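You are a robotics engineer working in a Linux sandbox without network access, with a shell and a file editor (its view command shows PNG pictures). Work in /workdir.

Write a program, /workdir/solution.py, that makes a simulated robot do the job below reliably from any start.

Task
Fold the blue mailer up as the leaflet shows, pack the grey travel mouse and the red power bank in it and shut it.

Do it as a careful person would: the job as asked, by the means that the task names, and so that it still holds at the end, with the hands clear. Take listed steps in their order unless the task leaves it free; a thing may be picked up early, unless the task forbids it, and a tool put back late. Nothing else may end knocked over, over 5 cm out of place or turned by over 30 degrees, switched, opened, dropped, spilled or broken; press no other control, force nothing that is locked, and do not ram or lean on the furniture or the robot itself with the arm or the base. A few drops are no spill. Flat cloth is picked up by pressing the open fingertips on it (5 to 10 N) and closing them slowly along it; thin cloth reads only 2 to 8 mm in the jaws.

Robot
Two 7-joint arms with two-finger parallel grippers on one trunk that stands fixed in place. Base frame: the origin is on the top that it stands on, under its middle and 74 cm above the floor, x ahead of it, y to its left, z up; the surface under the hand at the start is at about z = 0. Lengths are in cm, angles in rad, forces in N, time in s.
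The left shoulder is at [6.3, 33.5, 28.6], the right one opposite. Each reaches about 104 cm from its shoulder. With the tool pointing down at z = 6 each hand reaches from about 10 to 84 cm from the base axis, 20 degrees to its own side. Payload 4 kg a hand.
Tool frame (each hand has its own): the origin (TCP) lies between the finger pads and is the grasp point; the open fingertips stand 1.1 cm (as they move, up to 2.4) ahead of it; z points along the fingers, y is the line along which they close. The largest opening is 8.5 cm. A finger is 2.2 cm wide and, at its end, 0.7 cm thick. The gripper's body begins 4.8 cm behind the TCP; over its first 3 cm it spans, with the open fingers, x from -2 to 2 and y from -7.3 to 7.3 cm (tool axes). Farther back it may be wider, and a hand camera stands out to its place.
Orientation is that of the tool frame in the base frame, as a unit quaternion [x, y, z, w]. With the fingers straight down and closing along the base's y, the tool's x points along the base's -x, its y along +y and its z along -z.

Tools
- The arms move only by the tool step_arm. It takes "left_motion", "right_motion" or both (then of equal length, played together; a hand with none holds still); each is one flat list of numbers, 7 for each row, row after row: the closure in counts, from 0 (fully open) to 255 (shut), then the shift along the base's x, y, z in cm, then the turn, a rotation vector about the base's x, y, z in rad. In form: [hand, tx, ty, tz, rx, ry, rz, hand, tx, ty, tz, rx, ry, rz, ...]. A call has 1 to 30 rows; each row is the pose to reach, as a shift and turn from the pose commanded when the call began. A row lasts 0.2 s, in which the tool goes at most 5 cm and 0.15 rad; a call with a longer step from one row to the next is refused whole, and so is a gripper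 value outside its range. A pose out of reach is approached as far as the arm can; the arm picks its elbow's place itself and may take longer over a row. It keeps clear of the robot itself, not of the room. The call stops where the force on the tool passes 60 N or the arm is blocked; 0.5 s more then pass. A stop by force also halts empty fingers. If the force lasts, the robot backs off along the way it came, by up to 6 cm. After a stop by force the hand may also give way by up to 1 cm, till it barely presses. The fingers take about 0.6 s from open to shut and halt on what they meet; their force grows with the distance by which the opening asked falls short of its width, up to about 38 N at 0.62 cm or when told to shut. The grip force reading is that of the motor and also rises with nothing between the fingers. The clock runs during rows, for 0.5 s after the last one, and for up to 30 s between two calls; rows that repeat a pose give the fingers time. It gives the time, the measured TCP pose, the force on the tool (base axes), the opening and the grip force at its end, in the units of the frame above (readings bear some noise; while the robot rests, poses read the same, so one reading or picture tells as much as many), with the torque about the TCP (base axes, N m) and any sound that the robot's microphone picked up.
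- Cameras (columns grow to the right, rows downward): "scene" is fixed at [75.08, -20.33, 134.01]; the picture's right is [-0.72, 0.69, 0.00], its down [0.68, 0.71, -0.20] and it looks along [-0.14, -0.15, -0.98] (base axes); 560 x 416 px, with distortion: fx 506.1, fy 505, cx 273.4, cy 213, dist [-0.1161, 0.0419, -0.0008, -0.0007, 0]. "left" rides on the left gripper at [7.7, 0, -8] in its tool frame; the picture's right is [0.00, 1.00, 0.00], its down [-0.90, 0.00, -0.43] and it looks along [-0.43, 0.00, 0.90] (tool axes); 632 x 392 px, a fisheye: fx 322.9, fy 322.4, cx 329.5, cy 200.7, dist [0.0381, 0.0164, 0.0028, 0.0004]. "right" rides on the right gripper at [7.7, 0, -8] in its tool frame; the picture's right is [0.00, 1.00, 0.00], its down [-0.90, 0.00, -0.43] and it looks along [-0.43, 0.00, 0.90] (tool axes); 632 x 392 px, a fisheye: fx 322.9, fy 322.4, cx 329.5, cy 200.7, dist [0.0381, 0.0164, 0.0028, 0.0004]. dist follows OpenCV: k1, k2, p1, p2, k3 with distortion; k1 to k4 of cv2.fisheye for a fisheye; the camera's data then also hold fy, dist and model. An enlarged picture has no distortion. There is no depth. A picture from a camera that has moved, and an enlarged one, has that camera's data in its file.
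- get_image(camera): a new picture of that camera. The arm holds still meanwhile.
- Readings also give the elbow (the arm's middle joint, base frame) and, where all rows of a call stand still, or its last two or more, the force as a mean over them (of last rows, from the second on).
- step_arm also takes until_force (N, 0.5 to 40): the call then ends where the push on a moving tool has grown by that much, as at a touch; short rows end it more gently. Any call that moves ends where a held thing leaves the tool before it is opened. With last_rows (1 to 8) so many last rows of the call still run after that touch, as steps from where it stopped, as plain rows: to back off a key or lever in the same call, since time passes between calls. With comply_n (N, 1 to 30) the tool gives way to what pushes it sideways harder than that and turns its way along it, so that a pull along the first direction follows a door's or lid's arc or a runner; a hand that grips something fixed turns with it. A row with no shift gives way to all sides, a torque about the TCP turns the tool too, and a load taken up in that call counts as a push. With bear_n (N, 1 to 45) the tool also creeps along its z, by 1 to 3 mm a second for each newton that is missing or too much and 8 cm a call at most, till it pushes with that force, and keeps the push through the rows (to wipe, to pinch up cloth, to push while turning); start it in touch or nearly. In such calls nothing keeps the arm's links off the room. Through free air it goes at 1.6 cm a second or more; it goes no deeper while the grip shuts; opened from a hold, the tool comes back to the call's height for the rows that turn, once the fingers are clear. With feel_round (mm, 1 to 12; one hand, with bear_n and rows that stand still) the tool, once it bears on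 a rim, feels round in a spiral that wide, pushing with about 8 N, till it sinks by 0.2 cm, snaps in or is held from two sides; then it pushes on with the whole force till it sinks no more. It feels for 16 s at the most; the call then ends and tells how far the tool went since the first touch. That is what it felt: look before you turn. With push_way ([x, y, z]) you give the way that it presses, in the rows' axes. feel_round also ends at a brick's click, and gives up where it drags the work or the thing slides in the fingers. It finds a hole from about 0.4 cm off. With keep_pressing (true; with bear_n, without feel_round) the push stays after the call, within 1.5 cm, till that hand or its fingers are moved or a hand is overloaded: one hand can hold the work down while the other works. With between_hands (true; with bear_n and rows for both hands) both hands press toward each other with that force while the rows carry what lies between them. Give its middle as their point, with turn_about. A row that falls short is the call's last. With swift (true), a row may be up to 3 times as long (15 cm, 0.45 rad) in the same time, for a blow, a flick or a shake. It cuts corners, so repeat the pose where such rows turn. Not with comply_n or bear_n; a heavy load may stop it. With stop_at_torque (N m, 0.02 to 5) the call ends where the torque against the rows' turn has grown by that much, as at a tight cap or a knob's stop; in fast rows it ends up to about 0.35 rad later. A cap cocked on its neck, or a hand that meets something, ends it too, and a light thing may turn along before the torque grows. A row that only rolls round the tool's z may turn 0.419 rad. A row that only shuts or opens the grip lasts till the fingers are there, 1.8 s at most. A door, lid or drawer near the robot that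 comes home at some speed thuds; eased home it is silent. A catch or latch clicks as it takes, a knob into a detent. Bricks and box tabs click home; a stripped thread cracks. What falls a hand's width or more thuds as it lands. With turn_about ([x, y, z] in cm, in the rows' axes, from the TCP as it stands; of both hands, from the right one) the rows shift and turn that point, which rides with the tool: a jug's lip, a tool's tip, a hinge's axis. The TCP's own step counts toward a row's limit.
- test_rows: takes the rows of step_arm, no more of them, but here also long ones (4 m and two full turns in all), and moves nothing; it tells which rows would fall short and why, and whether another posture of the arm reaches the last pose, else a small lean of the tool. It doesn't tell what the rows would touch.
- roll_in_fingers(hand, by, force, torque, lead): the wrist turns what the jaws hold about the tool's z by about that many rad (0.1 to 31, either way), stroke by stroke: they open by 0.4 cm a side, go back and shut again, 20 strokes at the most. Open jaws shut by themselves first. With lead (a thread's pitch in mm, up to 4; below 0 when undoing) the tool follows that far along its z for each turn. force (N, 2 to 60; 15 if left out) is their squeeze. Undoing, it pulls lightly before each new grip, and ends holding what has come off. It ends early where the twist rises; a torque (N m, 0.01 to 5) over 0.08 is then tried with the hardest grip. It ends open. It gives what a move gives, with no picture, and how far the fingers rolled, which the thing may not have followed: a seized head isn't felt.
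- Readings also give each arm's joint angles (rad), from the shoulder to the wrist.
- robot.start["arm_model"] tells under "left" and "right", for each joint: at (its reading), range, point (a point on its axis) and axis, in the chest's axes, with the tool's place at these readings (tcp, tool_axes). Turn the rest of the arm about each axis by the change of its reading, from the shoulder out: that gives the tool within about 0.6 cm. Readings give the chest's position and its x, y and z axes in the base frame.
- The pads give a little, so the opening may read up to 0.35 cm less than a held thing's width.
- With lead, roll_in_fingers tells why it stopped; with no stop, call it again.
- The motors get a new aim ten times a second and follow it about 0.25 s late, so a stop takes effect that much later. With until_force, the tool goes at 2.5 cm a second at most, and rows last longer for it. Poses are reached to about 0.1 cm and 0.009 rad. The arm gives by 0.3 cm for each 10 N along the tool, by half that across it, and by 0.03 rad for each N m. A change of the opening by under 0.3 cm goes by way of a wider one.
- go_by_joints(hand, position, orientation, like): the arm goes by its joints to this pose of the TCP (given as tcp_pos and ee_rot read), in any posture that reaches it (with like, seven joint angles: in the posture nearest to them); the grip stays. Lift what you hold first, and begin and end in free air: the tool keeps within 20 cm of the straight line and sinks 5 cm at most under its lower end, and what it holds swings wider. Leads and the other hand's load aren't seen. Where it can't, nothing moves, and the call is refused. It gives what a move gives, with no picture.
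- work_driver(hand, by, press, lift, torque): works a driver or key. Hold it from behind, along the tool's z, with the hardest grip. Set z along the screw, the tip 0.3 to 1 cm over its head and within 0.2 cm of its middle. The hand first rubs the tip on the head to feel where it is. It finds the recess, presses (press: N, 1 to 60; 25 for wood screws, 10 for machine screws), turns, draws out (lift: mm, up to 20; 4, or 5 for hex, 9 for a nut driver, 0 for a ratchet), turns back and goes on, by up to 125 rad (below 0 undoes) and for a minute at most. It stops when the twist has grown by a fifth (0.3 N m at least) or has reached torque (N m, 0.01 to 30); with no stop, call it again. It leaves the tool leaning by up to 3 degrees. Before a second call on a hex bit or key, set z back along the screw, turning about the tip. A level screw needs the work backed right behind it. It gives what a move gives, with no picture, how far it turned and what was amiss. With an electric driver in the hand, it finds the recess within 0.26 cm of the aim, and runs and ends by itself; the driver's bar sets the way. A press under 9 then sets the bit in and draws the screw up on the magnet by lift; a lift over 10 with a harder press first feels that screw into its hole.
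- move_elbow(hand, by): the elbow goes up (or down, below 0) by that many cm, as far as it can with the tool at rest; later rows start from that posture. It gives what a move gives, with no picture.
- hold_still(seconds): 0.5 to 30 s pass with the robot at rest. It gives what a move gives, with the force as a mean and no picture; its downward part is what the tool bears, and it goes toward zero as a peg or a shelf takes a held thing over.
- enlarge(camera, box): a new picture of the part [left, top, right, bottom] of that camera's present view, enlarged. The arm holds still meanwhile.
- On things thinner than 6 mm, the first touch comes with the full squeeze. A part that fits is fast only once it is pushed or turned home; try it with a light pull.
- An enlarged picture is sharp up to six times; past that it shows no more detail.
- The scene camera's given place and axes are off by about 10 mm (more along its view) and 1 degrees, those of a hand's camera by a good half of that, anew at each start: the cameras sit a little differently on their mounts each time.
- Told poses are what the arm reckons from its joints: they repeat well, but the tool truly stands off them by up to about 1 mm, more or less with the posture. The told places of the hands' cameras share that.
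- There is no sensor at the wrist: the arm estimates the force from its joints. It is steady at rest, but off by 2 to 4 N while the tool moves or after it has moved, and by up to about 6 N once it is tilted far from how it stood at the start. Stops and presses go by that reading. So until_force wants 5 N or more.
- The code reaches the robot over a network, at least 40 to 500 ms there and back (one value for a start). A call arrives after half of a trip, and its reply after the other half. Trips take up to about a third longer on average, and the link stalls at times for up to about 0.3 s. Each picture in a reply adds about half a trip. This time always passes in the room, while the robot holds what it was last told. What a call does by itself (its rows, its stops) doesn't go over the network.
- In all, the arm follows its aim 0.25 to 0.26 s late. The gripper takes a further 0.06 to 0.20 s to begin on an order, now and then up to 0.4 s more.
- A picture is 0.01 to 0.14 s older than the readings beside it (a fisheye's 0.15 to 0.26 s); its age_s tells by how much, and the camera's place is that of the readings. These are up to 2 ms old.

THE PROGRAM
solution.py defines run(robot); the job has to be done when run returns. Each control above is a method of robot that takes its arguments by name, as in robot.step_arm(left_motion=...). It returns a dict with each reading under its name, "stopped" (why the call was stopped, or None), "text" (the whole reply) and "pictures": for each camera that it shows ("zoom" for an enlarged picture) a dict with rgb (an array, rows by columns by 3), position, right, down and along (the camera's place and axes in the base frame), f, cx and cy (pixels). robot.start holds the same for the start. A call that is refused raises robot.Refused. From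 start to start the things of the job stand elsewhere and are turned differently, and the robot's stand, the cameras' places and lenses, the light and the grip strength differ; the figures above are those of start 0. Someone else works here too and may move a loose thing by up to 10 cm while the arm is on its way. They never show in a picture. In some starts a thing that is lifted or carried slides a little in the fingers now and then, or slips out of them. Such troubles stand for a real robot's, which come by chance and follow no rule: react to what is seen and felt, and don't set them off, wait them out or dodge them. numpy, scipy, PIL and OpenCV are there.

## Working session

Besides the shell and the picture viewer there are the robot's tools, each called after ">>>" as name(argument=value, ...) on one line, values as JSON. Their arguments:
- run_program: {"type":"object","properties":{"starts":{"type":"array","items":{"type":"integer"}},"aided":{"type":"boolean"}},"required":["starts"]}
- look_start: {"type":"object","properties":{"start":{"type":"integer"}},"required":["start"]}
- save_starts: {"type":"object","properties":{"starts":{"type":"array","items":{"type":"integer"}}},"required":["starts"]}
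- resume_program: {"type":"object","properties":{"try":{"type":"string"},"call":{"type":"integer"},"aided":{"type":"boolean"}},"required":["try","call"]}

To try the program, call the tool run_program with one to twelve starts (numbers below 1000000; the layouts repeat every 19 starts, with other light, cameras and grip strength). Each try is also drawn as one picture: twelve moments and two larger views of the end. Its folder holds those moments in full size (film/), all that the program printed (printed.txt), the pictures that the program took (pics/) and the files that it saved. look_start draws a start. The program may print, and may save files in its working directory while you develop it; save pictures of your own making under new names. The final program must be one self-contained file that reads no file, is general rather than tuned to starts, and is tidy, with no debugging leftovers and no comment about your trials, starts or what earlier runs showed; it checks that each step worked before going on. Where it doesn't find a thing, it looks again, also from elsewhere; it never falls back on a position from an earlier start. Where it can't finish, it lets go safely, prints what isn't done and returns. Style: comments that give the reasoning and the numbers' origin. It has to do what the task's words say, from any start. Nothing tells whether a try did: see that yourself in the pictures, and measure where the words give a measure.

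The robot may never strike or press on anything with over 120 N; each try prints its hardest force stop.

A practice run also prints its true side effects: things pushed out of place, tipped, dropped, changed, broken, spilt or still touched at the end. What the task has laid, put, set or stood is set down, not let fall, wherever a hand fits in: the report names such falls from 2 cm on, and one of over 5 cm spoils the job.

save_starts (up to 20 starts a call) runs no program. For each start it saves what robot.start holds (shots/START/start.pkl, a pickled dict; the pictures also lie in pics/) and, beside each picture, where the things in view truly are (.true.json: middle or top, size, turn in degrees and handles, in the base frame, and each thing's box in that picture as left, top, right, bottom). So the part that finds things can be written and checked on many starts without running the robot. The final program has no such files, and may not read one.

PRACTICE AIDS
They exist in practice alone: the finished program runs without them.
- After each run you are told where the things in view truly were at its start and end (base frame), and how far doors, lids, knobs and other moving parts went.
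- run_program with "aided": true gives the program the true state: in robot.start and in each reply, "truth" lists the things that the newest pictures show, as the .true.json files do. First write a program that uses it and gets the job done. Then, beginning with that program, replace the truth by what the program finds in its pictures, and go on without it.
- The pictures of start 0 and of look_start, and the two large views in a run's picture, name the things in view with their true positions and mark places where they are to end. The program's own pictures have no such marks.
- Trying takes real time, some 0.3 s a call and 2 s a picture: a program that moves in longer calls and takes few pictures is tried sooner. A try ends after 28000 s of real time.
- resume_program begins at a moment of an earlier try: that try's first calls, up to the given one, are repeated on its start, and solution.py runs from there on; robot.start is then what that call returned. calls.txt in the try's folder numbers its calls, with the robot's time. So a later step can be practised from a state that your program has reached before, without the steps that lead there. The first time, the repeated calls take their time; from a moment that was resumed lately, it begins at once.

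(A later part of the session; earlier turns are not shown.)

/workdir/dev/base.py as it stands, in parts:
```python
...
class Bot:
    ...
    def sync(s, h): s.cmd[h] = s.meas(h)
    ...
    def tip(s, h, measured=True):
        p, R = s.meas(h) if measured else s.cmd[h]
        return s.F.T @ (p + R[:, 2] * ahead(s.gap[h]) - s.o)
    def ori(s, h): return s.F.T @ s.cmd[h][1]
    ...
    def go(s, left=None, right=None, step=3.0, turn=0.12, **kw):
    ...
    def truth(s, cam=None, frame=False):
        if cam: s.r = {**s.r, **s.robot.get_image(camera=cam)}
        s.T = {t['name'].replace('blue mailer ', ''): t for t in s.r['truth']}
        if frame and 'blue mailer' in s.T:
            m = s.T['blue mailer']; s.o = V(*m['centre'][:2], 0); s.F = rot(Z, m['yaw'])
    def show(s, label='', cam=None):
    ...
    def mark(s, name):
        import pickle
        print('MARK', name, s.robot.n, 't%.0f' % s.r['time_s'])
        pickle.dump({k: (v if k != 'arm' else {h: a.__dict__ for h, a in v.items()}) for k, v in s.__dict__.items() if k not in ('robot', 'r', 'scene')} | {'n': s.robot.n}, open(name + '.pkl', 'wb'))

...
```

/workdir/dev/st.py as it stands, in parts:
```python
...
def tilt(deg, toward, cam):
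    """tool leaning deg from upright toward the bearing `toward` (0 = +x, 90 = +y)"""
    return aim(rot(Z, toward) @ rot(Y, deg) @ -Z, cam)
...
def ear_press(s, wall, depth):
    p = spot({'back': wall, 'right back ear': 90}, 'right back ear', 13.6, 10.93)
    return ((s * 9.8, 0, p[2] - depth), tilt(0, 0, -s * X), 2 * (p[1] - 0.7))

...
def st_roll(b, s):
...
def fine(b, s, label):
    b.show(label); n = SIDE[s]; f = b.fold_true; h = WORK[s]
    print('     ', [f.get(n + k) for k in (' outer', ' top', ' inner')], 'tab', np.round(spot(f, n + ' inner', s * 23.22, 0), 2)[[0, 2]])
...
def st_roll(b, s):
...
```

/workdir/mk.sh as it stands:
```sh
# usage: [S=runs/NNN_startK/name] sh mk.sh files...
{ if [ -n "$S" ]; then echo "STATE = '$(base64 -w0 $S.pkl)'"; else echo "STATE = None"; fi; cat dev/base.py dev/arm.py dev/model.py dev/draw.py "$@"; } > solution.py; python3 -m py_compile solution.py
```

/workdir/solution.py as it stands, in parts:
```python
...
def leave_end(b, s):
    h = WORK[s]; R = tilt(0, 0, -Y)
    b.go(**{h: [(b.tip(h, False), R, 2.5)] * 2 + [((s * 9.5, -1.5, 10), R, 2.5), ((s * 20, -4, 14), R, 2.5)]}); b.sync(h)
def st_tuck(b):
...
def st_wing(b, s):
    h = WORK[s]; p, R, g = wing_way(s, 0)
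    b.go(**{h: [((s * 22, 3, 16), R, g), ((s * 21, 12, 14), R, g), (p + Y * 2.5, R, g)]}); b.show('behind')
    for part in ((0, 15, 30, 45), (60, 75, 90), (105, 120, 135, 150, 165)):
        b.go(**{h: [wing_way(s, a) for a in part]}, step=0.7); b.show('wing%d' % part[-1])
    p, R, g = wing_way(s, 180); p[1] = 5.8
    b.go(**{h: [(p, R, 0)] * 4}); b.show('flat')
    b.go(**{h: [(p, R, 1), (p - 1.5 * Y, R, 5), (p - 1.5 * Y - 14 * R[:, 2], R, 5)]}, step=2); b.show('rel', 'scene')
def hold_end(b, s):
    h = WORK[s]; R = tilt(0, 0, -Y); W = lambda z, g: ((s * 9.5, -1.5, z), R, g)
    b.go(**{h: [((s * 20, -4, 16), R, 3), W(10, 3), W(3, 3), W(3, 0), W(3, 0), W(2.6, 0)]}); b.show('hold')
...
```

```bash
cd /workdir; cat runs/039_start17/printed.txt | cut -c1-260 | tail -32; ls runs/040_start17 runs/040_start17/film runs/040_start17/pics; cat dev/model.py
```

```text
shut: liw=110 lwt=70 |M -0.3,0.0,0.2 y+0 t0 |R -9.8,0.1,3.5 F-6,1,5 g1.0 s7 q112,-13,34,15
      [90.3, 69.9, 110.1] tab [-9.21  0.29]
  >> heard: click, click
drag: liw=100 lwt=80 |M -0.3,0.0,0.2 y+0 t0 |R -9.8,-0.1,2.6 F-3,7,36 g1.0 s7 q113,-13,32,15
      [90.3, 80.5, 99.9] tab [-9.22  0.17]
off: row=29 |M -0.3,0.0,0.2 y+0 t0 |R -9.4,0.1,8.0 F-1,1,-1 g2.5 s7 q111,-11,41,13
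      [89.6, 80.7, 98.5] tab [-9.09  0.17]
home: liw=93 lwt=87 |M -0.3,0.0,0.2 y+0 t0 |R -9.4,0.0,6.6 F-0,5,19 g0.0 s7 q111,-11,39,13
      [89.6, 86.7, 92.7] tab [-9.1  0.1]
held:  |M -0.3,0.0,0.2 y+0 t0 |R -9.7,0.0,3.0 F-4,1,1 g1.0 s7 q112,-14,33,15
      [90.2, 87.6, 92.9] tab [-9.23  0.09]
MARK rolled1 119 t266
round: bw=89 l=-1 rbe=83 |M 0.1,0.1,0.2 y+0 t0 |L 21.2,0.2,2.9 F-0,-6,1 g0.0 s30 q118,-92,43,98 |R -9.4,0.0,3.0 F0,1,2 g1.0 s7 q112,-14,33,16
open: rbe=90 rfe=90 riw=-6 row=90 rwt=8 |M 0.0,0.1,0.3 y+0 t1 |L 10.8,0.2,4.9 F6,-4,1 g7.4 s35 q113,-109,39,101
roll80: riw=17 rwt=83 |M 0.0,0.1,0.2 y+0 t0 |L 8.1,0.2,3.7 F2,-3,3 g6.2 s36 q107,-110,7,84
      [90.2, 83.1, 16.9] tab [2.85 5.4 ]
roll135: riw=46 rwt=99 |M 0.1,0.1,0.2 y+0 t0 |L 8.3,0.2,1.7 F-2,-3,3 g4.1 s51 q90,-120,-39,89
      [90.0, 98.8, 45.9] tab [5.48 1.13]
roll178: riw=87 rwt=81 |M 0.4,0.2,0.2 y+0 t0 |L 9.4,0.3,1.9 F-9,-3,-2 g1.9 s50 q85,-123,-50,91 |R -9.1,0.1,3.1 F7,1,3 g1.0 s7 q113,-14,34,15
      [89.0, 80.9, 87.3] tab [7.87 0.34]
shut: riw=110 rwt=70 |M 0.1,0.1,0.2 y+0 t0 |L 9.6,0.2,2.0 F-1,-3,3 g0.9 s49 q69,-128,-69,95 |R -9.4,0.1,3.0 F3,1,1 g1.0 s7 q113,-14,33,16
      [90.0, 69.7, 110.4] tab [9.22 0.29]
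  >> heard: click, click
drag: riw=99 rwt=81 |M 0.1,0.1,0.2 y+0 t0 |L 9.6,0.1,1.4 F6,3,31 g0.9 s49 q69,-127,-69,95
      [90.0, 81.4, 99.0] tab [9.22 0.16]
off: riw=97 |M 0.1,0.1,0.2 y+0 t0 |L 9.7,0.2,6.5 F0,-2,-1 g2.5 s50 q67,-130,-74,97
      [89.6, 81.9, 97.4] tab [9.1  0.16]
home: riw=86 rwt=94 |M 0.0,0.1,0.2 y+0 t0 |L 9.5,0.2,6.5 F7,3,35 g0.0 s50 q68,-129,-73,96
      [90.5, 93.8, 86.5] tab [9.21 0.01]
held:  |M 0.1,0.2,0.2 y+0 t0 |L 9.6,0.2,1.4 F-4,-1,0 g0.9 s49 q69,-128,-69,95
      [89.6, 93.5, 87.0] tab [9.23 0.02]
MARK rolled2 133 t296
runs/040_start17:
calls.txt
film
film.png
pics
printed.txt
snap_074_beside.png
snap_075_pinch.png
snap_076_turned.png
snap_077_rel.png
snap_078_behind.png
snap_079_wing45.png
snap_080_wing90.png
snap_081_wing165.png
snap_082_flat.png
snap_083_rel.png
snap_084_free.png
solution.py
tuck.pkl
wing1.pkl

runs/040_start17/film:
00_199s.png
01_211s.png
02_223s.png
03_255s.png
04_272s.png
05_289s.png
06_305s.png
07_311s.png
08_317s.png
09_337s.png
10_340s.png
11_340s.png

runs/040_start17/pics:
180_scene.json
180_scene.png
182_scene.json
182_scene.png
190_scene.json
190_scene.png
192_scene.json
192_scene.png
# name: (parent, point on the crease, its axis, outline on the flat blank)
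def _panels():
    sym = lambda half: half + [(-x, y) for x, y in reversed(half)]
    P = {'floor': (None, None, None, sym([(9.84, -5.9), (9.84, 5.9)])),
         'front': ('floor', (0, -5.9), -X, sym([(0, -11.0), (0.7, -11.3), (1.05, -12.05), (9.5, -12.05), (9.5, -5.9)])[:-1]),
         'back': ('floor', (0, 5.9), X, sym([(9.5, 5.9), (9.5, 12.2)])),
         'lid': ('back', (0, 12.2), X, sym([(8.7, 12.2), (8.7, 23.4), (8.05, 23.4), (8.05, 23.67)])),
         'tuck': ('lid', (0, 23.67), X, sym([(8.05, 23.67), (8.05, 26.5), (7.85, 27.4), (7.35, 28.15), (6.6, 28.62), (5.75, 28.8)]))}
    ear = [(9.5, 6.2), (10.3, 6.05), (14.4, 6.05), (14.75, 6.4), (14.75, 10.25), (12.4, 11.6), (9.5, 11.85)]
    wing = [(8.7, 12.3), (10.3, 12.8), (11.7, 14.0), (12.8, 15.3), (13.8, 17.1), (13.8, 20.75), (8.7, 22.6)]
    for s, n in ((1, 'right'), (-1, 'left')):
        side = lambda pts: [(s * x, y) for x, y in pts]
        strip = lambda x0, w0, x1, w1: side([(x0, -w0), (x1, -w1), (x1, w1), (x0, w0)])
        P[n + ' front ear'] = ('front', (s * 9.5, 0), -s * Y, side([(x, -y) for x, y in ear]))
        P[n + ' back ear'] = ('back', (s * 9.5, 0), -s * Y, side(ear))
        P[n + ' outer'] = ('floor', (s * 9.84, 0), -s * Y, strip(9.84, 6.0, 16.15, 6.0))
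        P[n + ' top'] = (n + ' outer', (s * 16.15, 0), -s * Y, strip(16.15, 5.55, 16.82, 5.55))
        P[n + ' inner'] = (n + ' top', (s * 16.82, 0), -s * Y, strip(16.82, 5.55, 22.5, 5.25))
        P[n + ' wing'] = ('lid', (s * 8.7, 0), -s * Y, side(wing))
    return P
PANELS = _panels()
def frames(fold):
    out = {}
    for name, (parent, at, axis, _) in PANELS.items():
        if parent is None: out[name] = (np.eye(3), np.zeros(3)); continue
        R, t = out[parent]; T = rot(axis, fold.get(name, 0.0)); p = V(*at, 0.15)
        out[name] = (R @ T, t + R @ (p - T @ p))
    return out
def spot(fold, name, x, y, z=0.15):
    R, t = frames(fold)[name]; return R @ V(x, y, z) + t
TRUE = {'front': 'front wall', 'back': 'back wall', 'lid': 'lid', 'tuck': 'tuck flap'}
for n in ('left', 'right'):
    TRUE.update({n + ' front ear': n + ' front ear', n + ' back ear': n + ' back ear', n + ' outer': n + ' outer wall', n + ' top': n + ' wall top', n + ' inner': n + ' inner wall', n + ' wing': n + ' lid wing'})
```

View /workdir/runs/040_start17/film.png

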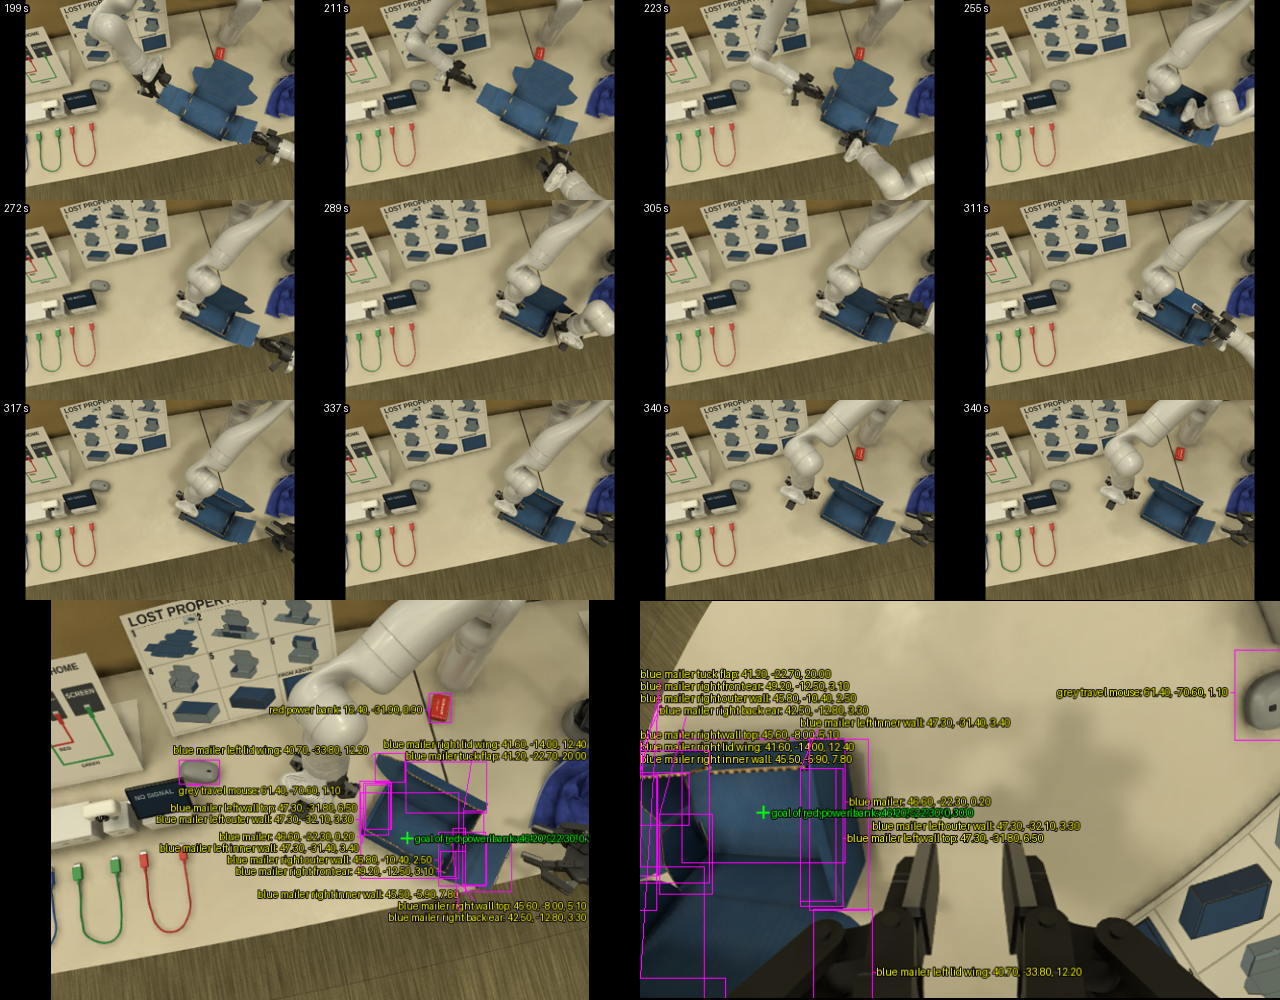

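```bash
cd /workdir; cp dev/e.py dev/e40.py; cat > dev/e.py <<'EOF'
def main(b):
    h='left'; R = tilt(0, 0, -Y); p = b.tip(h, False); print(p, b.tip(h))
    b.go(left=[(p, R, 2.5)] * 3); fine(b, 1, 'open')
    for dz in (1.5, 3, 5, 7, 9):
        b.go(left=[(p + dz * Z, R, 2.5)], step=1); fine(b, 1, 'up%g' % dz)
    b.robot.hold_still(seconds=5); b.truth('scene'); fine(b, 1, 'wait')
    b.go(left=[((20, -4, 16), R, 2.5)]); b.truth('scene'); fine(b, 1, 'away')
    b.go(left=[((22, 0, 21), tilt(45, 0, -Y), 4)]); b.truth('scene'); fine(b, 1, 'away')
EOF
S=runs/039_start17/rolled2 sh mk.sh dev/st.py dev/e.py
```

```text
(no output)
```

>>> resume_program(try="039_start17", call=133, aided=true)

```text
start 17: the program ran to its end; ended at 311 s after 12 calls; force stops 1, the hardest at 60 N; side effects: lost box left side is still touched; lost box left inner is still touched; picture: runs/041_start17/film.png
truly, at the start (base frame, cm): blue mailer middle [49.7, -31.3, 0.2], turned 147.0 degrees; grey travel mouse middle [61.4, -70.6, 1.1], turned 25.0 degrees; blue mailer inside top [49.4, -31.7, 0.3], turned 147.0 degrees; red power bank middle [27.0, -33.6, 0.9], turned 0.0 degrees; leaflet middle [36.2, -74.2, 13.3], turned 137.0 degrees; blue mailer right front ear middle [44.3, -17.3, 0.2], turned to -0.0 degrees (shut 90.0, open 0.0); blue mailer left lid wing middle [49.2, -52.5, 0.2], turned to 0.0 degrees (shut 90.0, open 0.0); blue mailer front wall middle [54.6, -23.8, 0.2], turned to 0.0 degrees (shut 90.0, open 0.0); blue mailer tuck flap middle [35.3, -53.6, 0.2], turned to -0.0 degrees (shut 90.0, open 0.0); blue mailer lid middle [39.9, -46.4, 0.2], turned to -0.0 degrees (shut 90.0, open 0.0); blue mailer left back ear middle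 [55.0, -45.4, 0.2], turned to 0.0 degrees (shut 90.0, open 0.0); blue mailer right outer wall middle [38.7, -24.3, 0.2], turned to -0.0 degrees (shut 90.0, open 0.0); blue mailer right wall top middle [35.8, -22.4, 0.2], turned to 0.0 degrees (shut 90.0, open 0.0); blue mailer right inner wall middle [32.9, -20.6, 0.2], turned to 0.0 degrees (shut 90.0, open 0.0); blue mailer back wall middle [44.8, -39.0, 0.2], turned to -0.0 degrees (shut 90.0, open 0.0); blue mailer left front ear middle [64.7, -30.4, 0.2], turned to -0.0 degrees (shut 90.0, open 0.0)
truly, at the end (base frame, cm): blue mailer middle [46.3, -22.1, 0.2], turned 95.0 degrees; grey travel mouse middle [61.4, -70.6, 1.1], turned 25.0 degrees; blue mailer inside top [45.9, -22.1, 0.3], turned 95.0 degrees; blue mailer left wall top middle [47.1, -31.5, 6.5], turned to 84.6 degrees (shut 90.0, open 0.0); blue mailer left inner wall middle [47.1, -31.2, 3.4], turned to 95.8 degrees (shut 90.0, open 0.0); blue mailer left outer wall middle [47.1, -31.8, 3.4], turned to 90.0 degrees (shut 90.0, open 0.0); blue mailer left front ear middle [50.3, -31.2, 3.2], turned to 89.6 degrees (shut 90.0, open 0.0); blue mailer left lid wing middle [41.1, -33.6, 12.3], turned to 0.0 degrees (shut 90.0, open 0.0); blue mailer front wall middle [52.1, -21.5, 3.3], turned to 91.1 degrees (shut 90.0, open 0.0); blue mailer back wall middle [40.4, -22.6, 3.3], turned to 89.3 degrees (shut 90.0, open 0.0); blue mailer lid middle [40.1, -22.6, 12.2], turned to -1.3 degrees (shut 90.0, open 0.0); blue mailer right inner wall middle [44.9, -6.0, 8.0], turned to 2.4 degrees (shut 90.0, open 0.0); blue mailer tuck flap middle [39.9, -22.6, 20.7], turned to 0.4 degrees (shut 90.0, open 0.0); blue mailer right front ear middle [48.7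, -12.2, 3.1], turned to 87.6 degrees (shut 90.0, open 0.0); blue mailer right back ear middle [42.2, -12.7, 3.2], turned to 86.2 degrees (shut 90.0, open 0.0); blue mailer right lid wing middle [39.2, -11.6, 12.3], turned to 0.0 degrees (shut 90.0, open 0.0)
truly, parts that move: blue mailer right front ear turns from 90 (shut) to 0 (open) degrees: -0 at the start, -0 to 90 on the way, 87.6 at the end; blue mailer left lid wing turns from 90 (shut) to 0 (open) degrees: 0 at the start, 0 to 0 on the way, 0 at the end; blue mailer front wall turns from 90 (shut) to 0 (open) degrees: 0 at the start, 0 to 91.1 on the way, 91.1 at the end; blue mailer tuck flap turns from 90 (shut) to 0 (open) degrees: -0 at the start, -0 to 0.4 on the way, 0.4 at the end; blue mailer lid turns from 90 (shut) to 0 (open) degrees: -0 at the start, -1.3 to -0 on the way, -1.3 at the end; blue mailer left back ear turns from 90 (shut) to 0 (open) degrees: 0 at the start, 0 to 0 on the way, 0 at the end; blue mailer right outer wall turns from 90 (shut) to 0 (open) degrees: -0 at the start, -0 to 90.4 on the way, 75.2 at the end; blue mailer right wall top turns from 90 (shut) to 0 (open) degrees: 0 at the start, 0 to 8.4 on the way, 1.8 at the end
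[9.50000000e+00 6.97156274e-16 3.00000000e+00] [15.13853464 -0.15664681  0.02016322]
open: liw=96 lwt=85 riw=11 rwt=8 |M -0.4,0.1,0.2 y+0 t0 |L 15.1,-0.2,0.0 F2,0,4 g2.5 s-25 q83,-34,53,-25 |R -9.9,0.0,2.9 F-2,-0,2 g1.0 s7 q112,-14,33,16
      [90.4, 8.4, 10.9] tab [ 7.54 13.15]
up1.5: riw=8 rwt=6 |M -0.4,0.1,0.2 y+0 t0 |L 15.1,-0.2,1.5 F0,-1,0 g2.5 s-25 q82,-33,55,-26
      [90.4, 5.7, 8.0] tab [ 8.17 13.33]
up3:  |M -0.4,0.1,0.2 y+0 t0 |L 15.0,-0.2,3.0 F0,-2,-1 g2.5 s-25 q81,-32,56,-26
      [90.0, 4.5, 6.6] tab [ 8.56 13.41]
up5: riw=6 row=88 rwt=4 |M -0.4,0.1,0.2 y+0 t0 |L 15.1,-0.2,5.0 F-1,-4,-1 g2.5 s-25 q81,-31,58,-27
      [87.6, 4.1, 5.8] tab [ 9.25 13.47]
up7: row=84 |M -0.4,0.1,0.2 y+0 t0 |L 15.0,-0.2,7.0 F0,-1,-0 g2.5 s-25 q80,-30,61,-28
      [84.1, 3.8, 5.3] tab [10.16 13.49]
up9: rbe=88 row=75 |M -0.4,0.1,0.2 y+0 t0 |L 15.1,-0.1,9.0 F1,-1,1 g2.5 s-25 q79,-29,63,-29
      [75.4, 2.9, 4.3] tab [12.39 13.26]
wait:  |M -0.4,0.1,0.2 y+0 t0
      [75.2, 2.9, 4.3] tab [12.44 13.25]
away: rfe=88 riw=2 rwt=2 |M -0.4,0.1,0.2 y+0 t0 |L 25.6,-4.2,13.0 F-2,-2,2 g2.5 s-23 q87,-26,63,-17
      [75.2, 1.8, 2.4] tab [12.78 13.19]
away: rbe=86 |M -0.4,0.1,0.2 y+0 t0 |L 27.6,-0.2,18.0 F-1,-5,-0 g4.0 s-8 q119,-70,58,44
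      [75.2, 1.8, 2.4] tab [12.78 13.19]
```

```bash
cd /workdir; tail -22 runs/039_start17/solution.py | cut -c1-220; head -24 runs/039_start17/printed.txt | cut -c1-230; cat dev/arm.py; cat dev/draw.py
```

```text
    b.go(**{k: [(b.tip(k, False), Rv, b.gap[k])] * 6}, bear_n=20, keep_pressing=True); b.show('pressed', 'scene')
def st_roll(b, s):
    h = WORK[s]; name = SIDE[s] + ' outer'
    b.go(**{h: [push_way(name, s * 16, 0, tilt(70, OUT[s], -Y), a) for a in (40, 55, 70, 86)]}, step=1)
    p, R, g = roll_way(s, 30, 10, 3.5)
    b.go(**{h: [(p + V(s * 1.8, 0, 0), R, g)]}, step=1); b.show('open')
    for part in (((30, 10, 3.5), (50, 10, 3.5), (70, 10, 3.5)), ((75, 20, 3.7), (75, 40, 3.9), (75, 60, 4)), ((72, 80, 3.7), (68, 100, 3.3), (66, 112, 3.1))):
        ok = b.go(**{h: [roll_way(s, *a) for a in part]}, step=0.5); fine(b, s, 'roll%d' % sum(part[-1][:2]))
        if not ok or b.force(h)[2] > 25: return
    R = tilt(0, 0, -Y); W = lambda z, g: ((s * 9.5, 0, z), R, g)
    b.go(**{h: [W(3.3, 0)] * 4}); fine(b, s, 'shut')
    b.go(**{h: [W(1.1, 0)]}, step=0.3); fine(b, s, 'drag')
    b.go(**{h: [W(1.6, 0), W(1.6, 2.5), W(1.6, 2.5), W(8, 2.5)]}); fine(b, s, 'off')
    b.go(**{h: [W(8, 0), W(8, 0), W(7, 0)]})
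    b.go(**{h: [W(5.8, 0)]}, step=0.3); fine(b, s, 'home')
    b.go(**{h: [W(8, 0), W(8, 2.5), W(8, 2.5), W(3, 2.5), W(3, 0), W(3, 0)]}); fine(b, s, 'held')
def main(b):
    clear(b, 1); st_outer(b, -1); b.mark('outer2')
    st_stand(b, 1); b.mark('stood'); st_roll(b, -1); b.mark('rolled1')
    R = tilt(70, 0, -Y); p, Rv, g = ear_press(1, 92, -12)
    b.go(left=[(p, Rv, g)]); b.go(left=[((22, 0, 19), tilt(45, 0, -Y), 0), ((24, 0, 10), R, 0), ((21, 0, 4.5), R, 0)]); b.show('round', 'scene')
    st_roll(b, 1); b.mark('rolled2')
  elbow raised -27 -24
pinch: row=41 |M 0.1,-0.1,0.2 y+0 t0 |L 3.5,-7.4,3.1 F-0,-5,3 g0.3 s13 q41,-25,73,56 |R -25.9,0.1,1.1 F-1,2,0 g0.0 s-23 q69,-12,80,48
lifted: fw=61 |M 0.2,-0.1,1.5 y+0 t7 |L 3.9,-7.4,4.4 F-1,-4,3 g0.3 s15 q49,-29,68,63
  >> right hand out of reach, approached as far as the arm can: row 1
  elbow raised -26 -20
under:  |M 0.2,-0.1,1.5 y+0 t7 |R -20.8,0.0,1.2 F-4,2,0 g0.0 s-9 q79,-28,76,58
down: fw=65 liw=5 low=10 lwt=5 |M 0.3,-0.2,0.3 y+0 t1 |L 3.5,-7.3,2.8 F1,-2,6 g0.3 s12 q41,-26,73,56
raise: lbe=87 lfe=87 liw=1 low=85 lwt=2 |M 0.6,-0.3,0.2 y+0 t0 |R -10.0,0.1,6.2 F-4,2,-1 g0.0 s-17 q85,-35,81,60
backed: lbe=84 lfe=81 low=41 |M 0.5,-0.2,0.2 y+0 t0 |R -15.0,0.1,3.4 F-1,2,-0 g0.0 s-16 q76,-32,87,60
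let go: fw=63 |M 0.5,-0.2,0.2 y+0 t0 |L 14.1,-5.0,20.0 F0,-3,1 g4.0 s9 q89,-24,44,69
MARK outer2 103 t229
on ears: fw=67 |M 0.0,0.0,0.2 y+0 t0 |L 9.7,-0.1,6.4 F1,-3,7 g8.0 s-1 q70,-2,58,38
stood: fw=90 lfe=86 row=30 |M 0.0,0.0,0.2 y+0 t0 |L 9.8,-0.0,4.5 F-1,-2,9 g2.0 s-1 q70,-2,58,38
pressed: lbe=86 rbe=84 rfe=86 |M 0.0,0.0,0.2 y+0 t0
MARK stood 108 t243
open: lbe=90 lfe=90 liw=6 low=90 lwt=7 |M 0.0,0.0,0.2 y+0 t0 |R -10.5,0.1,6.4 F-3,1,-1 g7.4 s-16 q86,-36,80,60
roll80: liw=10 lwt=66 |M 0.0,0.0,0.2 y+0 t0 |R -7.8,0.1,5.2 F-1,2,2 g6.2 s-11 q100,-35,60,55
      [90.4, 66.4, 10.4] tab [-2.94  8.14]
roll135: liw=29 lwt=99 |M 0.0,0.0,0.2 y+0 t0 |R -8.0,0.0,3.2 F-0,-0,3 g4.0 s-3 q109,-28,41,39
      [90.4, 99.4, 29.3] tab [-4.17  2.31]
roll178: liw=77 lwt=88 |M -0.3,0.0,0.3 y+0 t1 |R -9.3,0.0,3.5 F3,-0,-1 g1.8 s-1 q110,-24,39,34
      [89.0, 87.8, 77.2] tab [-7.52  0.34]
shut: liw=110 lwt=70 |M -0.3,0.0,0.2 y+0 t0 |R -9.8,0.1,3.5 F-6,1,5 g1.0 s7 q112,-13,34,15
      [90.3, 69.9, 110.1] tab [-9.21  0.29]
class Arm:
    """One arm's kinematics, from the model that the robot tells at the start."""
    def __init__(s, start, hand):
        m = start['arm_model'][hand]; s.hand = hand
        s.chest = V(*start['chest position'])
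        s.at, s.lim = V(*m['at']), np.array(m['range'])
        s.point = np.array(m['point']) + s.chest
        s.axis = np.array([unit(a) for a in m['axis']])
        s.tcp = V(*m['tcp']) + s.chest
        s.R = Ro.from_matrix(np.array(m['tool_axes']).T).as_matrix()
    def fk(s, q):
        turns = Ro.from_rotvec(s.axis * (q - s.at)[:, None]).as_matrix()
        R, t, pts, axes = np.eye(3), np.zeros(3), [], []
        for p, a, T in zip(s.point, s.axis, turns):
            pts.append(R @ p + t); axes.append(R @ a)
            t = t + R @ (p - T @ p); R = R @ T
        return R @ s.tcp + t, R @ s.R, np.array(pts), np.array(axes)
    def swivel(s, pts):
        u = unit(pts[5] - pts[1]); up = unit(Z - u * u[2]); e = pts[3] - pts[1]
        return math.atan2(e @ np.cross(up, u), e @ up)
    def solve(s, p, R, swivel, q):
        q = np.array(q, float)
        for _ in range(60):
            p0, R0, pts, axes = s.fk(q); sw = s.swivel(pts)
            e = np.r_[(p - p0) / 30, Ro.from_matrix(R @ R0.T).as_rotvec(), 0.3 * (math.radians(swivel) - sw)]
            if np.abs(e).max() < 1e-3: return q
            J = np.zeros((7, 7)); J[:3] = np.cross(axes, p0 - pts).T / 30; J[3:6] = axes.T
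            for i in range(4):
                moved = pts.copy(); moved[i + 1:] += 1e-4 * np.cross(axes[i], pts[i + 1:] - pts[i])
                if i == 0: moved[1] = pts[1] + 1e-4 * np.cross(axes[0], pts[1] - pts[0])
                J[6, i] = 0.3 * (s.swivel(moved) - sw) / 1e-4
            d = J.T @ np.linalg.solve(J @ J.T + 1e-4 * np.eye(7), e)
            q += d * min(1, 0.4 / np.abs(d).max()); q[3] = max(q[3], 0.05)
        return None
    def posture(s, p, R, swivel=0):
        """Joint angles for a TCP pose, elbow up and swung to the arm's left by swivel degrees."""
        w = p - 31 * R[:, 2] - s.point[1]
        best = None
        for bend in (1.2, -0.6):
            q = V(0, 0.7, 0, 1.2, 0, bend, 0); q[0] = math.atan2(w[1], w[0]) * s.axis[0][2]
            q = s.solve(p, R, swivel, q)
            if q is None: continue
            q = (q + math.pi) % (2 * math.pi) - math.pi
            flip = (q + V(0, 0, 0, 0, math.pi, -2 * q[5], math.pi) + math.pi) % (2 * math.pi) - math.pi
            for c in (q, flip):
                room = np.minimum(c - s.lim[:, 0], s.lim[:, 1] - c).min()
                if best is None or room > best[0] + 1e-3: best = (room, c)
            break
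        return best
def hand_boxes(gap):
    """boxes (corner arrays) of the gripper in the tool frame"""
    a = ahead(gap); h = gap / 2; out = []
    def prism(pts, x0, x1): out.append(np.array([(x, y, z) for x in (x0, x1) for y, z in pts]))
    rect = lambda y0, y1, z0, z1: [(y0, z0), (y1, z0), (y1, z1), (y0, z1)]
    k = 6.1 + 1.2 * min(1, gap / 8.5); kz = -6.2 - 3 * gap / 8.5
    for s in (1, -1):
        prism(rect(s * h, s * (h + .7), a, a - 3.7), -1.1, 1.1)
        prism(rect(s * h, s * (h + 1.3), a - .7, a - 5), -1.0, 1.0)
        prism([(s * (h + .5), a - 4.2), (s * (h + 3.2), a - 4.3), (s * k, kz), (s * 3, -8.5)], -1.4, 1.4)
        prism([(s * h, a - 4.2), (s * (h + 1), a - 4.2), (s * 1.8, -8), (s * .7, -8)], -1.95, 1.95)
    prism([(-1.5, -4.8), (1.5, -4.8), (4.2, -8), (-4.2, -8)], -2, 2)
    prism(rect(-3.7, 3.7, -9.8, -35), -3.7, 3.7)
    prism(rect(-1.7, 1.7, -8.2, -12.3), -5.4, -3.3)
    prism(rect(-2, 2, -8.3, -12), 6, 9.6)
    prism(rect(-4, 4, -13.6, -16.5), 3.5, 7.7)
    return out
def snap(b, label):
    """practice: side views of the true state"""
    b.truth(); m = b.T.get('blue mailer')
    b.fold_true = getattr(b, 'fold_true', {})
    for k, n in TRUE.items():
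        if n in b.T: b.fold_true[k] = b.T[n]['now']
    fr = frames(b.fold_true)
    Rm, tm = np.eye(3), np.zeros(3)
    if m:
        src = [(0, 0, .15)]; dst = [m['centre']]
        for k, n in TRUE.items():
            if n in b.T and k in ('front', 'back', 'left outer', 'right outer'):
                src.append((*PANELS[k][1], .15)); dst.append(b.T[n]['pivot'])
        src = np.array(src, float); dst = (np.array(dst) - b.o) @ b.F
        if len(src) >= 3 and np.linalg.matrix_rank(src - src.mean(0), 0.1) == 2 and m['tilt'] > 0:
            Rm = Ro.align_vectors(dst - dst.mean(0), src - src.mean(0))[0].as_matrix()
        else: Rm = b.F.T @ rot(Z, m['yaw'])
        tm = dst.mean(0) - Rm @ src.mean(0)
    k = 11; im = np.full((300, 1320, 3), 255, np.uint8)
    views = [(lambda p: np.c_[260 + k * p[:, 0], 275 - k * p[:, 2]], 0, 520), (lambda p: np.c_[200 + k * p[:, 1], 275 - k * p[:, 2]], 520, 950), (lambda p: np.c_[185 + 7 * p[:, 0], 190 - 7 * p[:, 1]], 950, 1320)]
    for f, u0, u1 in views:
        v = np.full((300, u1 - u0, 3), 255, np.uint8)
        if u0 < 900: cv2.line(v, (0, 275), (600, 275), (150, 150, 150))
        for h, col in (('left', (0, 150, 0)), ('right', (0, 0, 220))):
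            p, R = b.meas(h)
            for box in hand_boxes(b.r[h + '_finger_gap']):
                q = f((box @ R.T + p - b.o) @ b.F)
                cv2.polylines(v, [cv2.convexHull((q * 16).astype(np.int32))], True, col, 1, cv2.LINE_AA, 4)
        for name, (_, _, _, pts) in PANELS.items():
            R, t = fr[name]; q = f((np.c_[pts, np.full(len(pts), .15)] @ R.T + t) @ Rm.T + tm)
            cv2.polylines(v, [(q * 16).astype(np.int32)], True, (200, 80, 0), 1, cv2.LINE_AA, 4)
        im[:, u0:u1] = v; im[:, u0] = 0
    cv2.putText(im, label, (5, 15), 0, .5, (0, 0, 0)); im[-1] = 0
    b.nsnap = getattr(b, 'nsnap', 0) + 1
    cv2.imwrite('snap_%03d_%s.png' % (b.nsnap, label.replace(' ', '_')), im)
```

```bash
cd /workdir; grep -v '^def main' dev/e40.py | head -n -4 > dev/st2.py; tail -3 dev/st2.py; cat > dev/e.py <<'EOF'
def main(b):
    b.show('resumed')
    R = tilt(70, 0, -Y); p, Rv, g = ear_press(1, 92, -12)
    b.go(left=[(p, Rv, g)]); b.sync('left'); b.go(left=[((22, 0, 19), tilt(45, 0, -Y), 0), ((24, 0, 10), R, 0), ((21, 0, 4.5), R, 0)]); b.show('round', 'scene')
    st_roll(b, 1)
    leave_end(b, 1); b.go(right=[(b.tip('right', False) - 0.4 * Z, b.ori('right'), 0)]); b.show('left', 'scene'); b.mark('boxed')
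    st_tuck(b); st_wing(b, 1)
    leave_end(b, -1); b.truth('scene', frame=True); hold_end(b, 1); st_wing(b, -1); b.mark('wings')
EOF
S=runs/039_start17/rolled1 sh mk.sh dev/st.py dev/st2.py dev/e.py
```

```text
    b.go(**{h: [(p, R, 1), (p - 1.5 * Y, R, 5), (p - 1.5 * Y - 14 * R[:, 2], R, 5)]}, step=2); b.show('rel', 'scene')
def hold_end(b, s):
    h = WORK[s]; R = tilt(0, 0, -Y); W = lambda z, g: ((s * 9.5, -1.5, z), R, g)
```

>>> resume_program(try="039_start17", call=119, aided=true)

```text
start 17: the program ran to its end; ended at 367 s after 40 calls; force stops 0; side effects: none; picture: runs/042_start17/film.png
truly, at the start (base frame, cm): blue mailer middle [49.7, -31.3, 0.2], turned 147.0 degrees; grey travel mouse middle [61.4, -70.6, 1.1], turned 25.0 degrees; blue mailer inside top [49.4, -31.7, 0.3], turned 147.0 degrees; red power bank middle [27.0, -33.6, 0.9], turned 0.0 degrees; leaflet middle [36.2, -74.2, 13.3], turned 137.0 degrees; blue mailer right front ear middle [44.3, -17.3, 0.2], turned to -0.0 degrees (shut 90.0, open 0.0); blue mailer left lid wing middle [49.2, -52.5, 0.2], turned to 0.0 degrees (shut 90.0, open 0.0); blue mailer front wall middle [54.6, -23.8, 0.2], turned to 0.0 degrees (shut 90.0, open 0.0); blue mailer tuck flap middle [35.3, -53.6, 0.2], turned to -0.0 degrees (shut 90.0, open 0.0); blue mailer lid middle [39.9, -46.4, 0.2], turned to -0.0 degrees (shut 90.0, open 0.0); blue mailer left back ear middle [55.0, -45.4, 0.2], turned to 0.0 degrees (shut 90.0, open 0.0); blue mailer right outer wall middle [38.7, -24.3, 0.2], turned to -0.0 degrees (shut 90.0, open 0.0); blue mailer right wall top middle [35.8, -22.4, 0.2], turned to 0.0 degrees (shut 90.0, open 0.0); blue mailer right inner wall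 middle [32.9, -20.6, 0.2], turned to 0.0 degrees (shut 90.0, open 0.0); blue mailer back wall middle [44.8, -39.0, 0.2], turned to -0.0 degrees (shut 90.0, open 0.0); blue mailer left front ear middle [64.7, -30.4, 0.2], turned to -0.0 degrees (shut 90.0, open 0.0)
truly, at the end (base frame, cm): blue mailer middle [49.0, -14.5, 0.2], turned 111.0 degrees; grey travel mouse middle [61.4, -70.6, 1.1], turned 25.0 degrees; blue mailer inside top [48.7, -14.7, 0.3], turned 111.0 degrees; red power bank middle [16.4, -31.9, 0.9], turned 20.0 degrees; blue mailer right lid wing middle [39.2, -6.7, 12.3], turned to 22.1 degrees (shut 90.0, open 0.0); blue mailer right inner wall middle [44.6, -3.2, 6.9], turned to 70.3 degrees (shut 90.0, open 0.0); blue mailer right wall top middle [43.7, -1.0, 4.8], turned to 30.3 degrees (shut 90.0, open 0.0); blue mailer tuck flap middle [43.5, -16.7, 19.9], turned to 47.1 degrees (shut 90.0, open 0.0); blue mailer right back ear middle [42.0, -6.7, 3.5], turned to 82.4 degrees (shut 90.0, open 0.0); blue mailer left lid wing middle [46.4, -27.4, 12.2], turned to 1.5 degrees (shut 90.0, open 0.0); blue mailer right outer wall middle [44.6, -3.2, 2.3], turned to 43.1 degrees (shut 90.0, open 0.0); blue mailer lid middle [42.3, -17.2, 12.1], turned to 1.1 degrees (shut 90.0, open 0.0); blue mailer right front ear middle [48.5, -4.4, 3.1], turned to 87.0 degrees (shut 90.0, open 0.0); blue mailer back wall middle [43.2, -16.8, 3.3], turned to 83.3 degrees (shut 90.0, open 0.0); blue mailer front wall middle [54.5, -12.4, 3.3], turned to 90.8 degrees (shut 90.0, open 0.0); blue mailer left back ear middle [49.1, -24.7, 3.5], turned to 89.5 degrees (shut 90.0, open 0.0)
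truly, parts that move: blue mailer right front ear turns from 90 (shut) to 0 (open) degrees: -0 at the start, -0 to 90.2 on the way, 87 at the end; blue mailer left lid wing turns from 90 (shut) to 0 (open) degrees: 0 at the start, 0 to 1.6 on the way, 1.5 at the end; blue mailer front wall turns from 90 (shut) to 0 (open) degrees: 0 at the start, 0 to 91.2 on the way, 90.8 at the end; blue mailer tuck flap turns from 90 (shut) to 0 (open) degrees: -0 at the start, -1.1 to 112.9 on the way, 47.1 at the end; blue mailer lid turns from 90 (shut) to 0 (open) degrees: -0 at the start, -1.4 to 1.7 on the way, 1.1 at the end; blue mailer left back ear turns from 90 (shut) to 0 (open) degrees: 0 at the start, 0 to 90.1 on the way, 89.5 at the end; blue mailer right outer wall turns from 90 (shut) to 0 (open) degrees: -0 at the start, -0 to 90.5 on the way, 43.1 at the end; blue mailer right wall top turns from 90 (shut) to 0 (open) degrees: 0 at the start, -2.4 to 58.5 on the way, 30.3 at the end
21.0] tab [9.21 0.41]
off: rbe=87 rfe=88 riw=76 row=55 rwt=30 |M 0.0,0.2,0.2 y+0 t0 |L 9.5,-0.0,8.0 F-2,-1,-1 g2.5 s-27 q69,-29,67,-35
      [54.9, 30.5, 76.4] tab [7.44 7.98]
home: riw=88 row=45 rwt=34 |M 0.0,0.2,0.2 y+0 t0 |L 9.4,-0.1,6.6 F-0,0,15 g0.0 s-26 q70,-30,65,-34
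      [45.0, 33.9, 88.2] tab [8.19 6.7 ]
held: riw=66 row=43 rwt=57 |M -0.2,0.1,0.2 y+0 t0 |L 9.3,-0.2,6.2 F10,8,50 g1.9 s-26 q68,-29,65,-35 |R -9.7,0.0,3.1 F-2,-2,2 g1.0 s7 q112,-14,34,15
      [42.7, 56.7, 65.5] tab [8.19 6.76]
left: riw=71 rwt=31 |M 0.0,0.1,0.2 y+0 t0 |L 20.0,-4.0,14.0 F-1,-1,1 g2.5 s-23 q78,-25,67,-25 |R -9.5,0.0,2.9 F1,2,13 g1.0 s7 q112,-14,33,16
MARK boxed 136 t300
beside:  |M 0.0,0.2,0.2 y+0 t0 |L 18.9,5.8,22.5 F-1,-4,-0 g4.0 s-17 q135,-103,99,175
pinch: l=2 |M 0.0,0.1,0.2 y+0 t0 |L 5.0,5.9,20.6 F-1,-3,2 g0.3 s-11 q125,-125,88,167
turned: bw=85 rlw=-3 tf=113 |M -0.2,-0.6,0.2 y-2 t0 |L 5.1,4.1,17.0 F5,4,3 g0.3 s3 q108,-109,89,65 |R -9.6,-0.3,2.9 F-3,-5,9 g1.0 s7 q111,-15,36,16
rel:  |M 0.1,-0.0,0.2 y+0 t0 |L 18.9,2.1,20.5 F-3,-4,0 g3.0 s-11 q120,-95,96,116 |R -9.4,-0.1,2.9 F0,-2,10 g1.0 s7 q112,-14,34,15
behind: rbe=83 |M 0.1,0.1,0.2 y+0 t0 |L 12.4,11.4,11.7 F3,-4,0 g4.2 s98 q136,-33,-41,131
wing45: rlw=26 |M -0.1,-0.5,0.2 y-3 t0 |L 12.0,6.0,11.7 F5,-0,1 g4.3 s90 q127,-39,-27,135 |R -9.7,-0.1,2.9 F-2,-3,9 g1.0 s7 q112,-14,34,15
wing90: row=41 |M -0.4,-0.8,0.5 y-4 t2 |L 9.6,4.3,11.6 F9,-1,1 g4.7 s90 q123,-40,-26,135 |R -9.9,-0.2,2.9 F-8,-4,7 g1.0 s7 q111,-15,34,16
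wing165: riw=73 rlw=29 |M -2.1,-0.2,0.8 y+1 t4 |L 6.8,5.4,12.3 F45,3,10 g3.8 s93 q122,-39,-30,134 |R -11.8,-0.5,2.9 F-38,-7,4 g1.1 s7 q111,-14,35,19
flat:  |M -2.2,-0.0,0.8 y+3 t4 |L 6.5,5.9,12.4 F44,2,13 g3.8 s93 q122,-38,-31,133
rel: liw=102 lwt=78 riw=71 rlw=22 |M 0.0,0.2,0.2 y+0 t0 |L 17.9,4.3,16.9 F-0,-5,-0 g5.0 s80 q129,-53,-14,140 |R -9.4,0.0,2.9 F-1,1,8 g1.0 s7 q113,-14,33,16
behind: row=43 tf=47 |M 0.0,0.0,0.2 y+0 t0 |R -12.5,11.4,11.6 F0,2,-0 g4.2 s-18 q103,-26,78,153
  >> right hand out of reach, approached as far as the arm can: row 1
  elbow raised -28 -25
wing45:  |M 0.7,-2.1,0.2 y+13 t0 |R -11.7,5.9,11.6 F-2,2,0 g4.2 s-14 q96,-33,81,152
wing90: llw=2 |M 2.6,-3.0,0.2 y+18 t0 |R -9.2,4.2,11.7 F-2,2,-0 g4.2 s-15 q97,-35,79,151
wing165:  |M 6.4,-2.6,0.2 y+11 t0 |R -5.1,5.4,11.7 F-2,3,-1 g1.2 s-16 q104,-38,73,153
flat:  |M 6.5,-2.5,0.2 y+10 t0 |R -4.9,5.8,11.6 F-2,2,-1 g0.0 s-17 q105,-38,72,153
rel:  |M 6.9,-3.4,0.2 y+16 t0 |R -17.9,4.3,16.9 F-0,2,-1 g5.0 s-14 q84,-31,94,145
MARK wings 159 t366
```

```bash
cd /workdir; head -24 runs/042_start17/printed.txt | cut -c1-230; tail -3 dev/e40.py | head -1; grep -n "hold_end" -A4 dev/st2.py; ls runs/042_start17
```

```text
resumed: liw=96 lwt=85 |M -0.2,0.2,0.2 y+0 t0
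round: bw=89 l=-1 riw=-9 row=31 rwt=-2 |M -0.2,0.2,0.2 y+0 t0 |L 21.1,-0.1,4.6 F5,-4,5 g0.0 s14 q119,-98,59,96
open: rbe=90 rfe=90 riw=3 row=90 rwt=8 |M 0.0,0.2,0.4 y+0 t1 |L 10.5,0.0,6.4 F3,-3,1 g7.4 s19 q114,-112,52,93 |R -9.5,0.1,3.0 F-1,1,0 g1.0 s7 q112,-14,33,16
roll80: riw=66 rwt=16 |M 0.0,0.2,0.2 y+0 t0 |L 7.8,-0.0,5.3 F2,-3,1 g6.1 s20 q107,-100,20,65
      [90.4, 16.4, 66.5] tab [3.25 7.85]
roll135: riw=120 row=88 rwt=12 |M 0.0,0.2,0.2 y+0 t0 |L 8.1,-0.1,3.3 F-0,-4,2 g4.0 s-12 q92,-49,36,-8
      [87.7, 12.4, 120.3] tab [5.1  2.97]
roll178: riw=132 row=90 rwt=32 |M 0.2,0.3,0.2 y+0 t0 |L 9.4,0.1,3.4 F-5,-3,-1 g1.6 s-17 q88,-42,42,-17 |R -9.3,0.1,3.0 F4,1,2 g1.0 s7 q112,-14,34,16
      [90.5, 32.3, 132.5] tab [7.8  0.83]
shut: riw=122 rwt=57 |M 0.0,0.2,0.3 y+0 t0 |L 9.6,-0.0,3.3 F-0,-3,-4 g0.9 s-26 q70,-30,62,-34 |R -9.4,0.1,3.0 F2,1,2 g1.0 s7 q113,-14,33,16
      [90.5, 57.0, 122.4] tab [9.21 0.42]
drag:  |M 0.0,0.1,0.2 y+0 t0 |L 9.5,-0.1,3.2 F10,4,32 g0.9 s-26 q71,-30,61,-34
      [90.4, 58.5, 121.0] tab [9.21 0.41]
off: rbe=87 rfe=88 riw=76 row=55 rwt=30 |M 0.0,0.2,0.2 y+0 t0 |L 9.5,-0.0,8.0 F-2,-1,-1 g2.5 s-27 q69,-29,67,-35
      [54.9, 30.5, 76.4] tab [7.44 7.98]
home: riw=88 row=45 rwt=34 |M 0.0,0.2,0.2 y+0 t0 |L 9.4,-0.1,6.6 F-0,0,15 g0.0 s-26 q70,-30,65,-34
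      [45.0, 33.9, 88.2] tab [8.19 6.7 ]
held: riw=66 row=43 rwt=57 |M -0.2,0.1,0.2 y+0 t0 |L 9.3,-0.2,6.2 F10,8,50 g1.9 s-26 q68,-29,65,-35 |R -9.7,0.0,3.1 F-2,-2,2 g1.0 s7 q112,-14,34,15
      [42.7, 56.7, 65.5] tab [8.19 6.76]
left: riw=71 rwt=31 |M 0.0,0.1,0.2 y+0 t0 |L 20.0,-4.0,14.0 F-1,-1,1 g2.5 s-23 q78,-25,67,-25 |R -9.5,0.0,2.9 F1,2,13 g1.0 s7 q112,-14,33,16
MARK boxed 136 t300
beside:  |M 0.0,0.2,0.2 y+0 t0 |L 18.9,5.8,22.5 F-1,-4,-0 g4.0 s-17 q135,-103,99,175
pinch: l=2 |M 0.0,0.1,0.2 y+0 t0 |L 5.0,5.9,20.6 F-1,-3,2 g0.3 s-11 q125,-125,88,167
turned: bw=85 rlw=-3 tf=113 |M -0.2,-0.6,0.2 y-2 t0 |L 5.1,4.1,17.0 F5,4,3 g0.3 s3 q108,-109,89,65 |R -9.6,-0.3,2.9 F-3,-5,9 g1.0 s7 q111,-15,36,16
    leave_end(b, 1); b.go(right=[(b.tip('right', False) - 0.4 * Z, b.ori('right'), 0)])
29:def hold_end(b, s):
30-    h = WORK[s]; R = tilt(0, 0, -Y); W = lambda z, g: ((s * 9.5, -1.5, z), R, g)
boxed.pkl
calls.txt
film
film.png
pics
printed.txt
snap_064_resumed.png
snap_065_round.png
snap_066_open.png
snap_067_roll80.png
snap_068_roll135.png
snap_069_roll178.png
snap_070_shut.png
snap_071_drag.png
snap_072_off.png
snap_073_home.png
snap_074_held.png
snap_075_left.png
snap_076_beside.png
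snap_077_pinch.png
snap_078_turned.png
snap_079_rel.png
snap_080_behind.png
snap_081_wing45.png
snap_082_wing90.png
snap_083_wing165.png
snap_084_flat.png
snap_085_rel.png
snap_086_behind.png
snap_087_wing45.png
snap_088_wing90.png
snap_089_wing165.png
snap_090_flat.png
snap_091_rel.png
solution.py
wings.pkl
```

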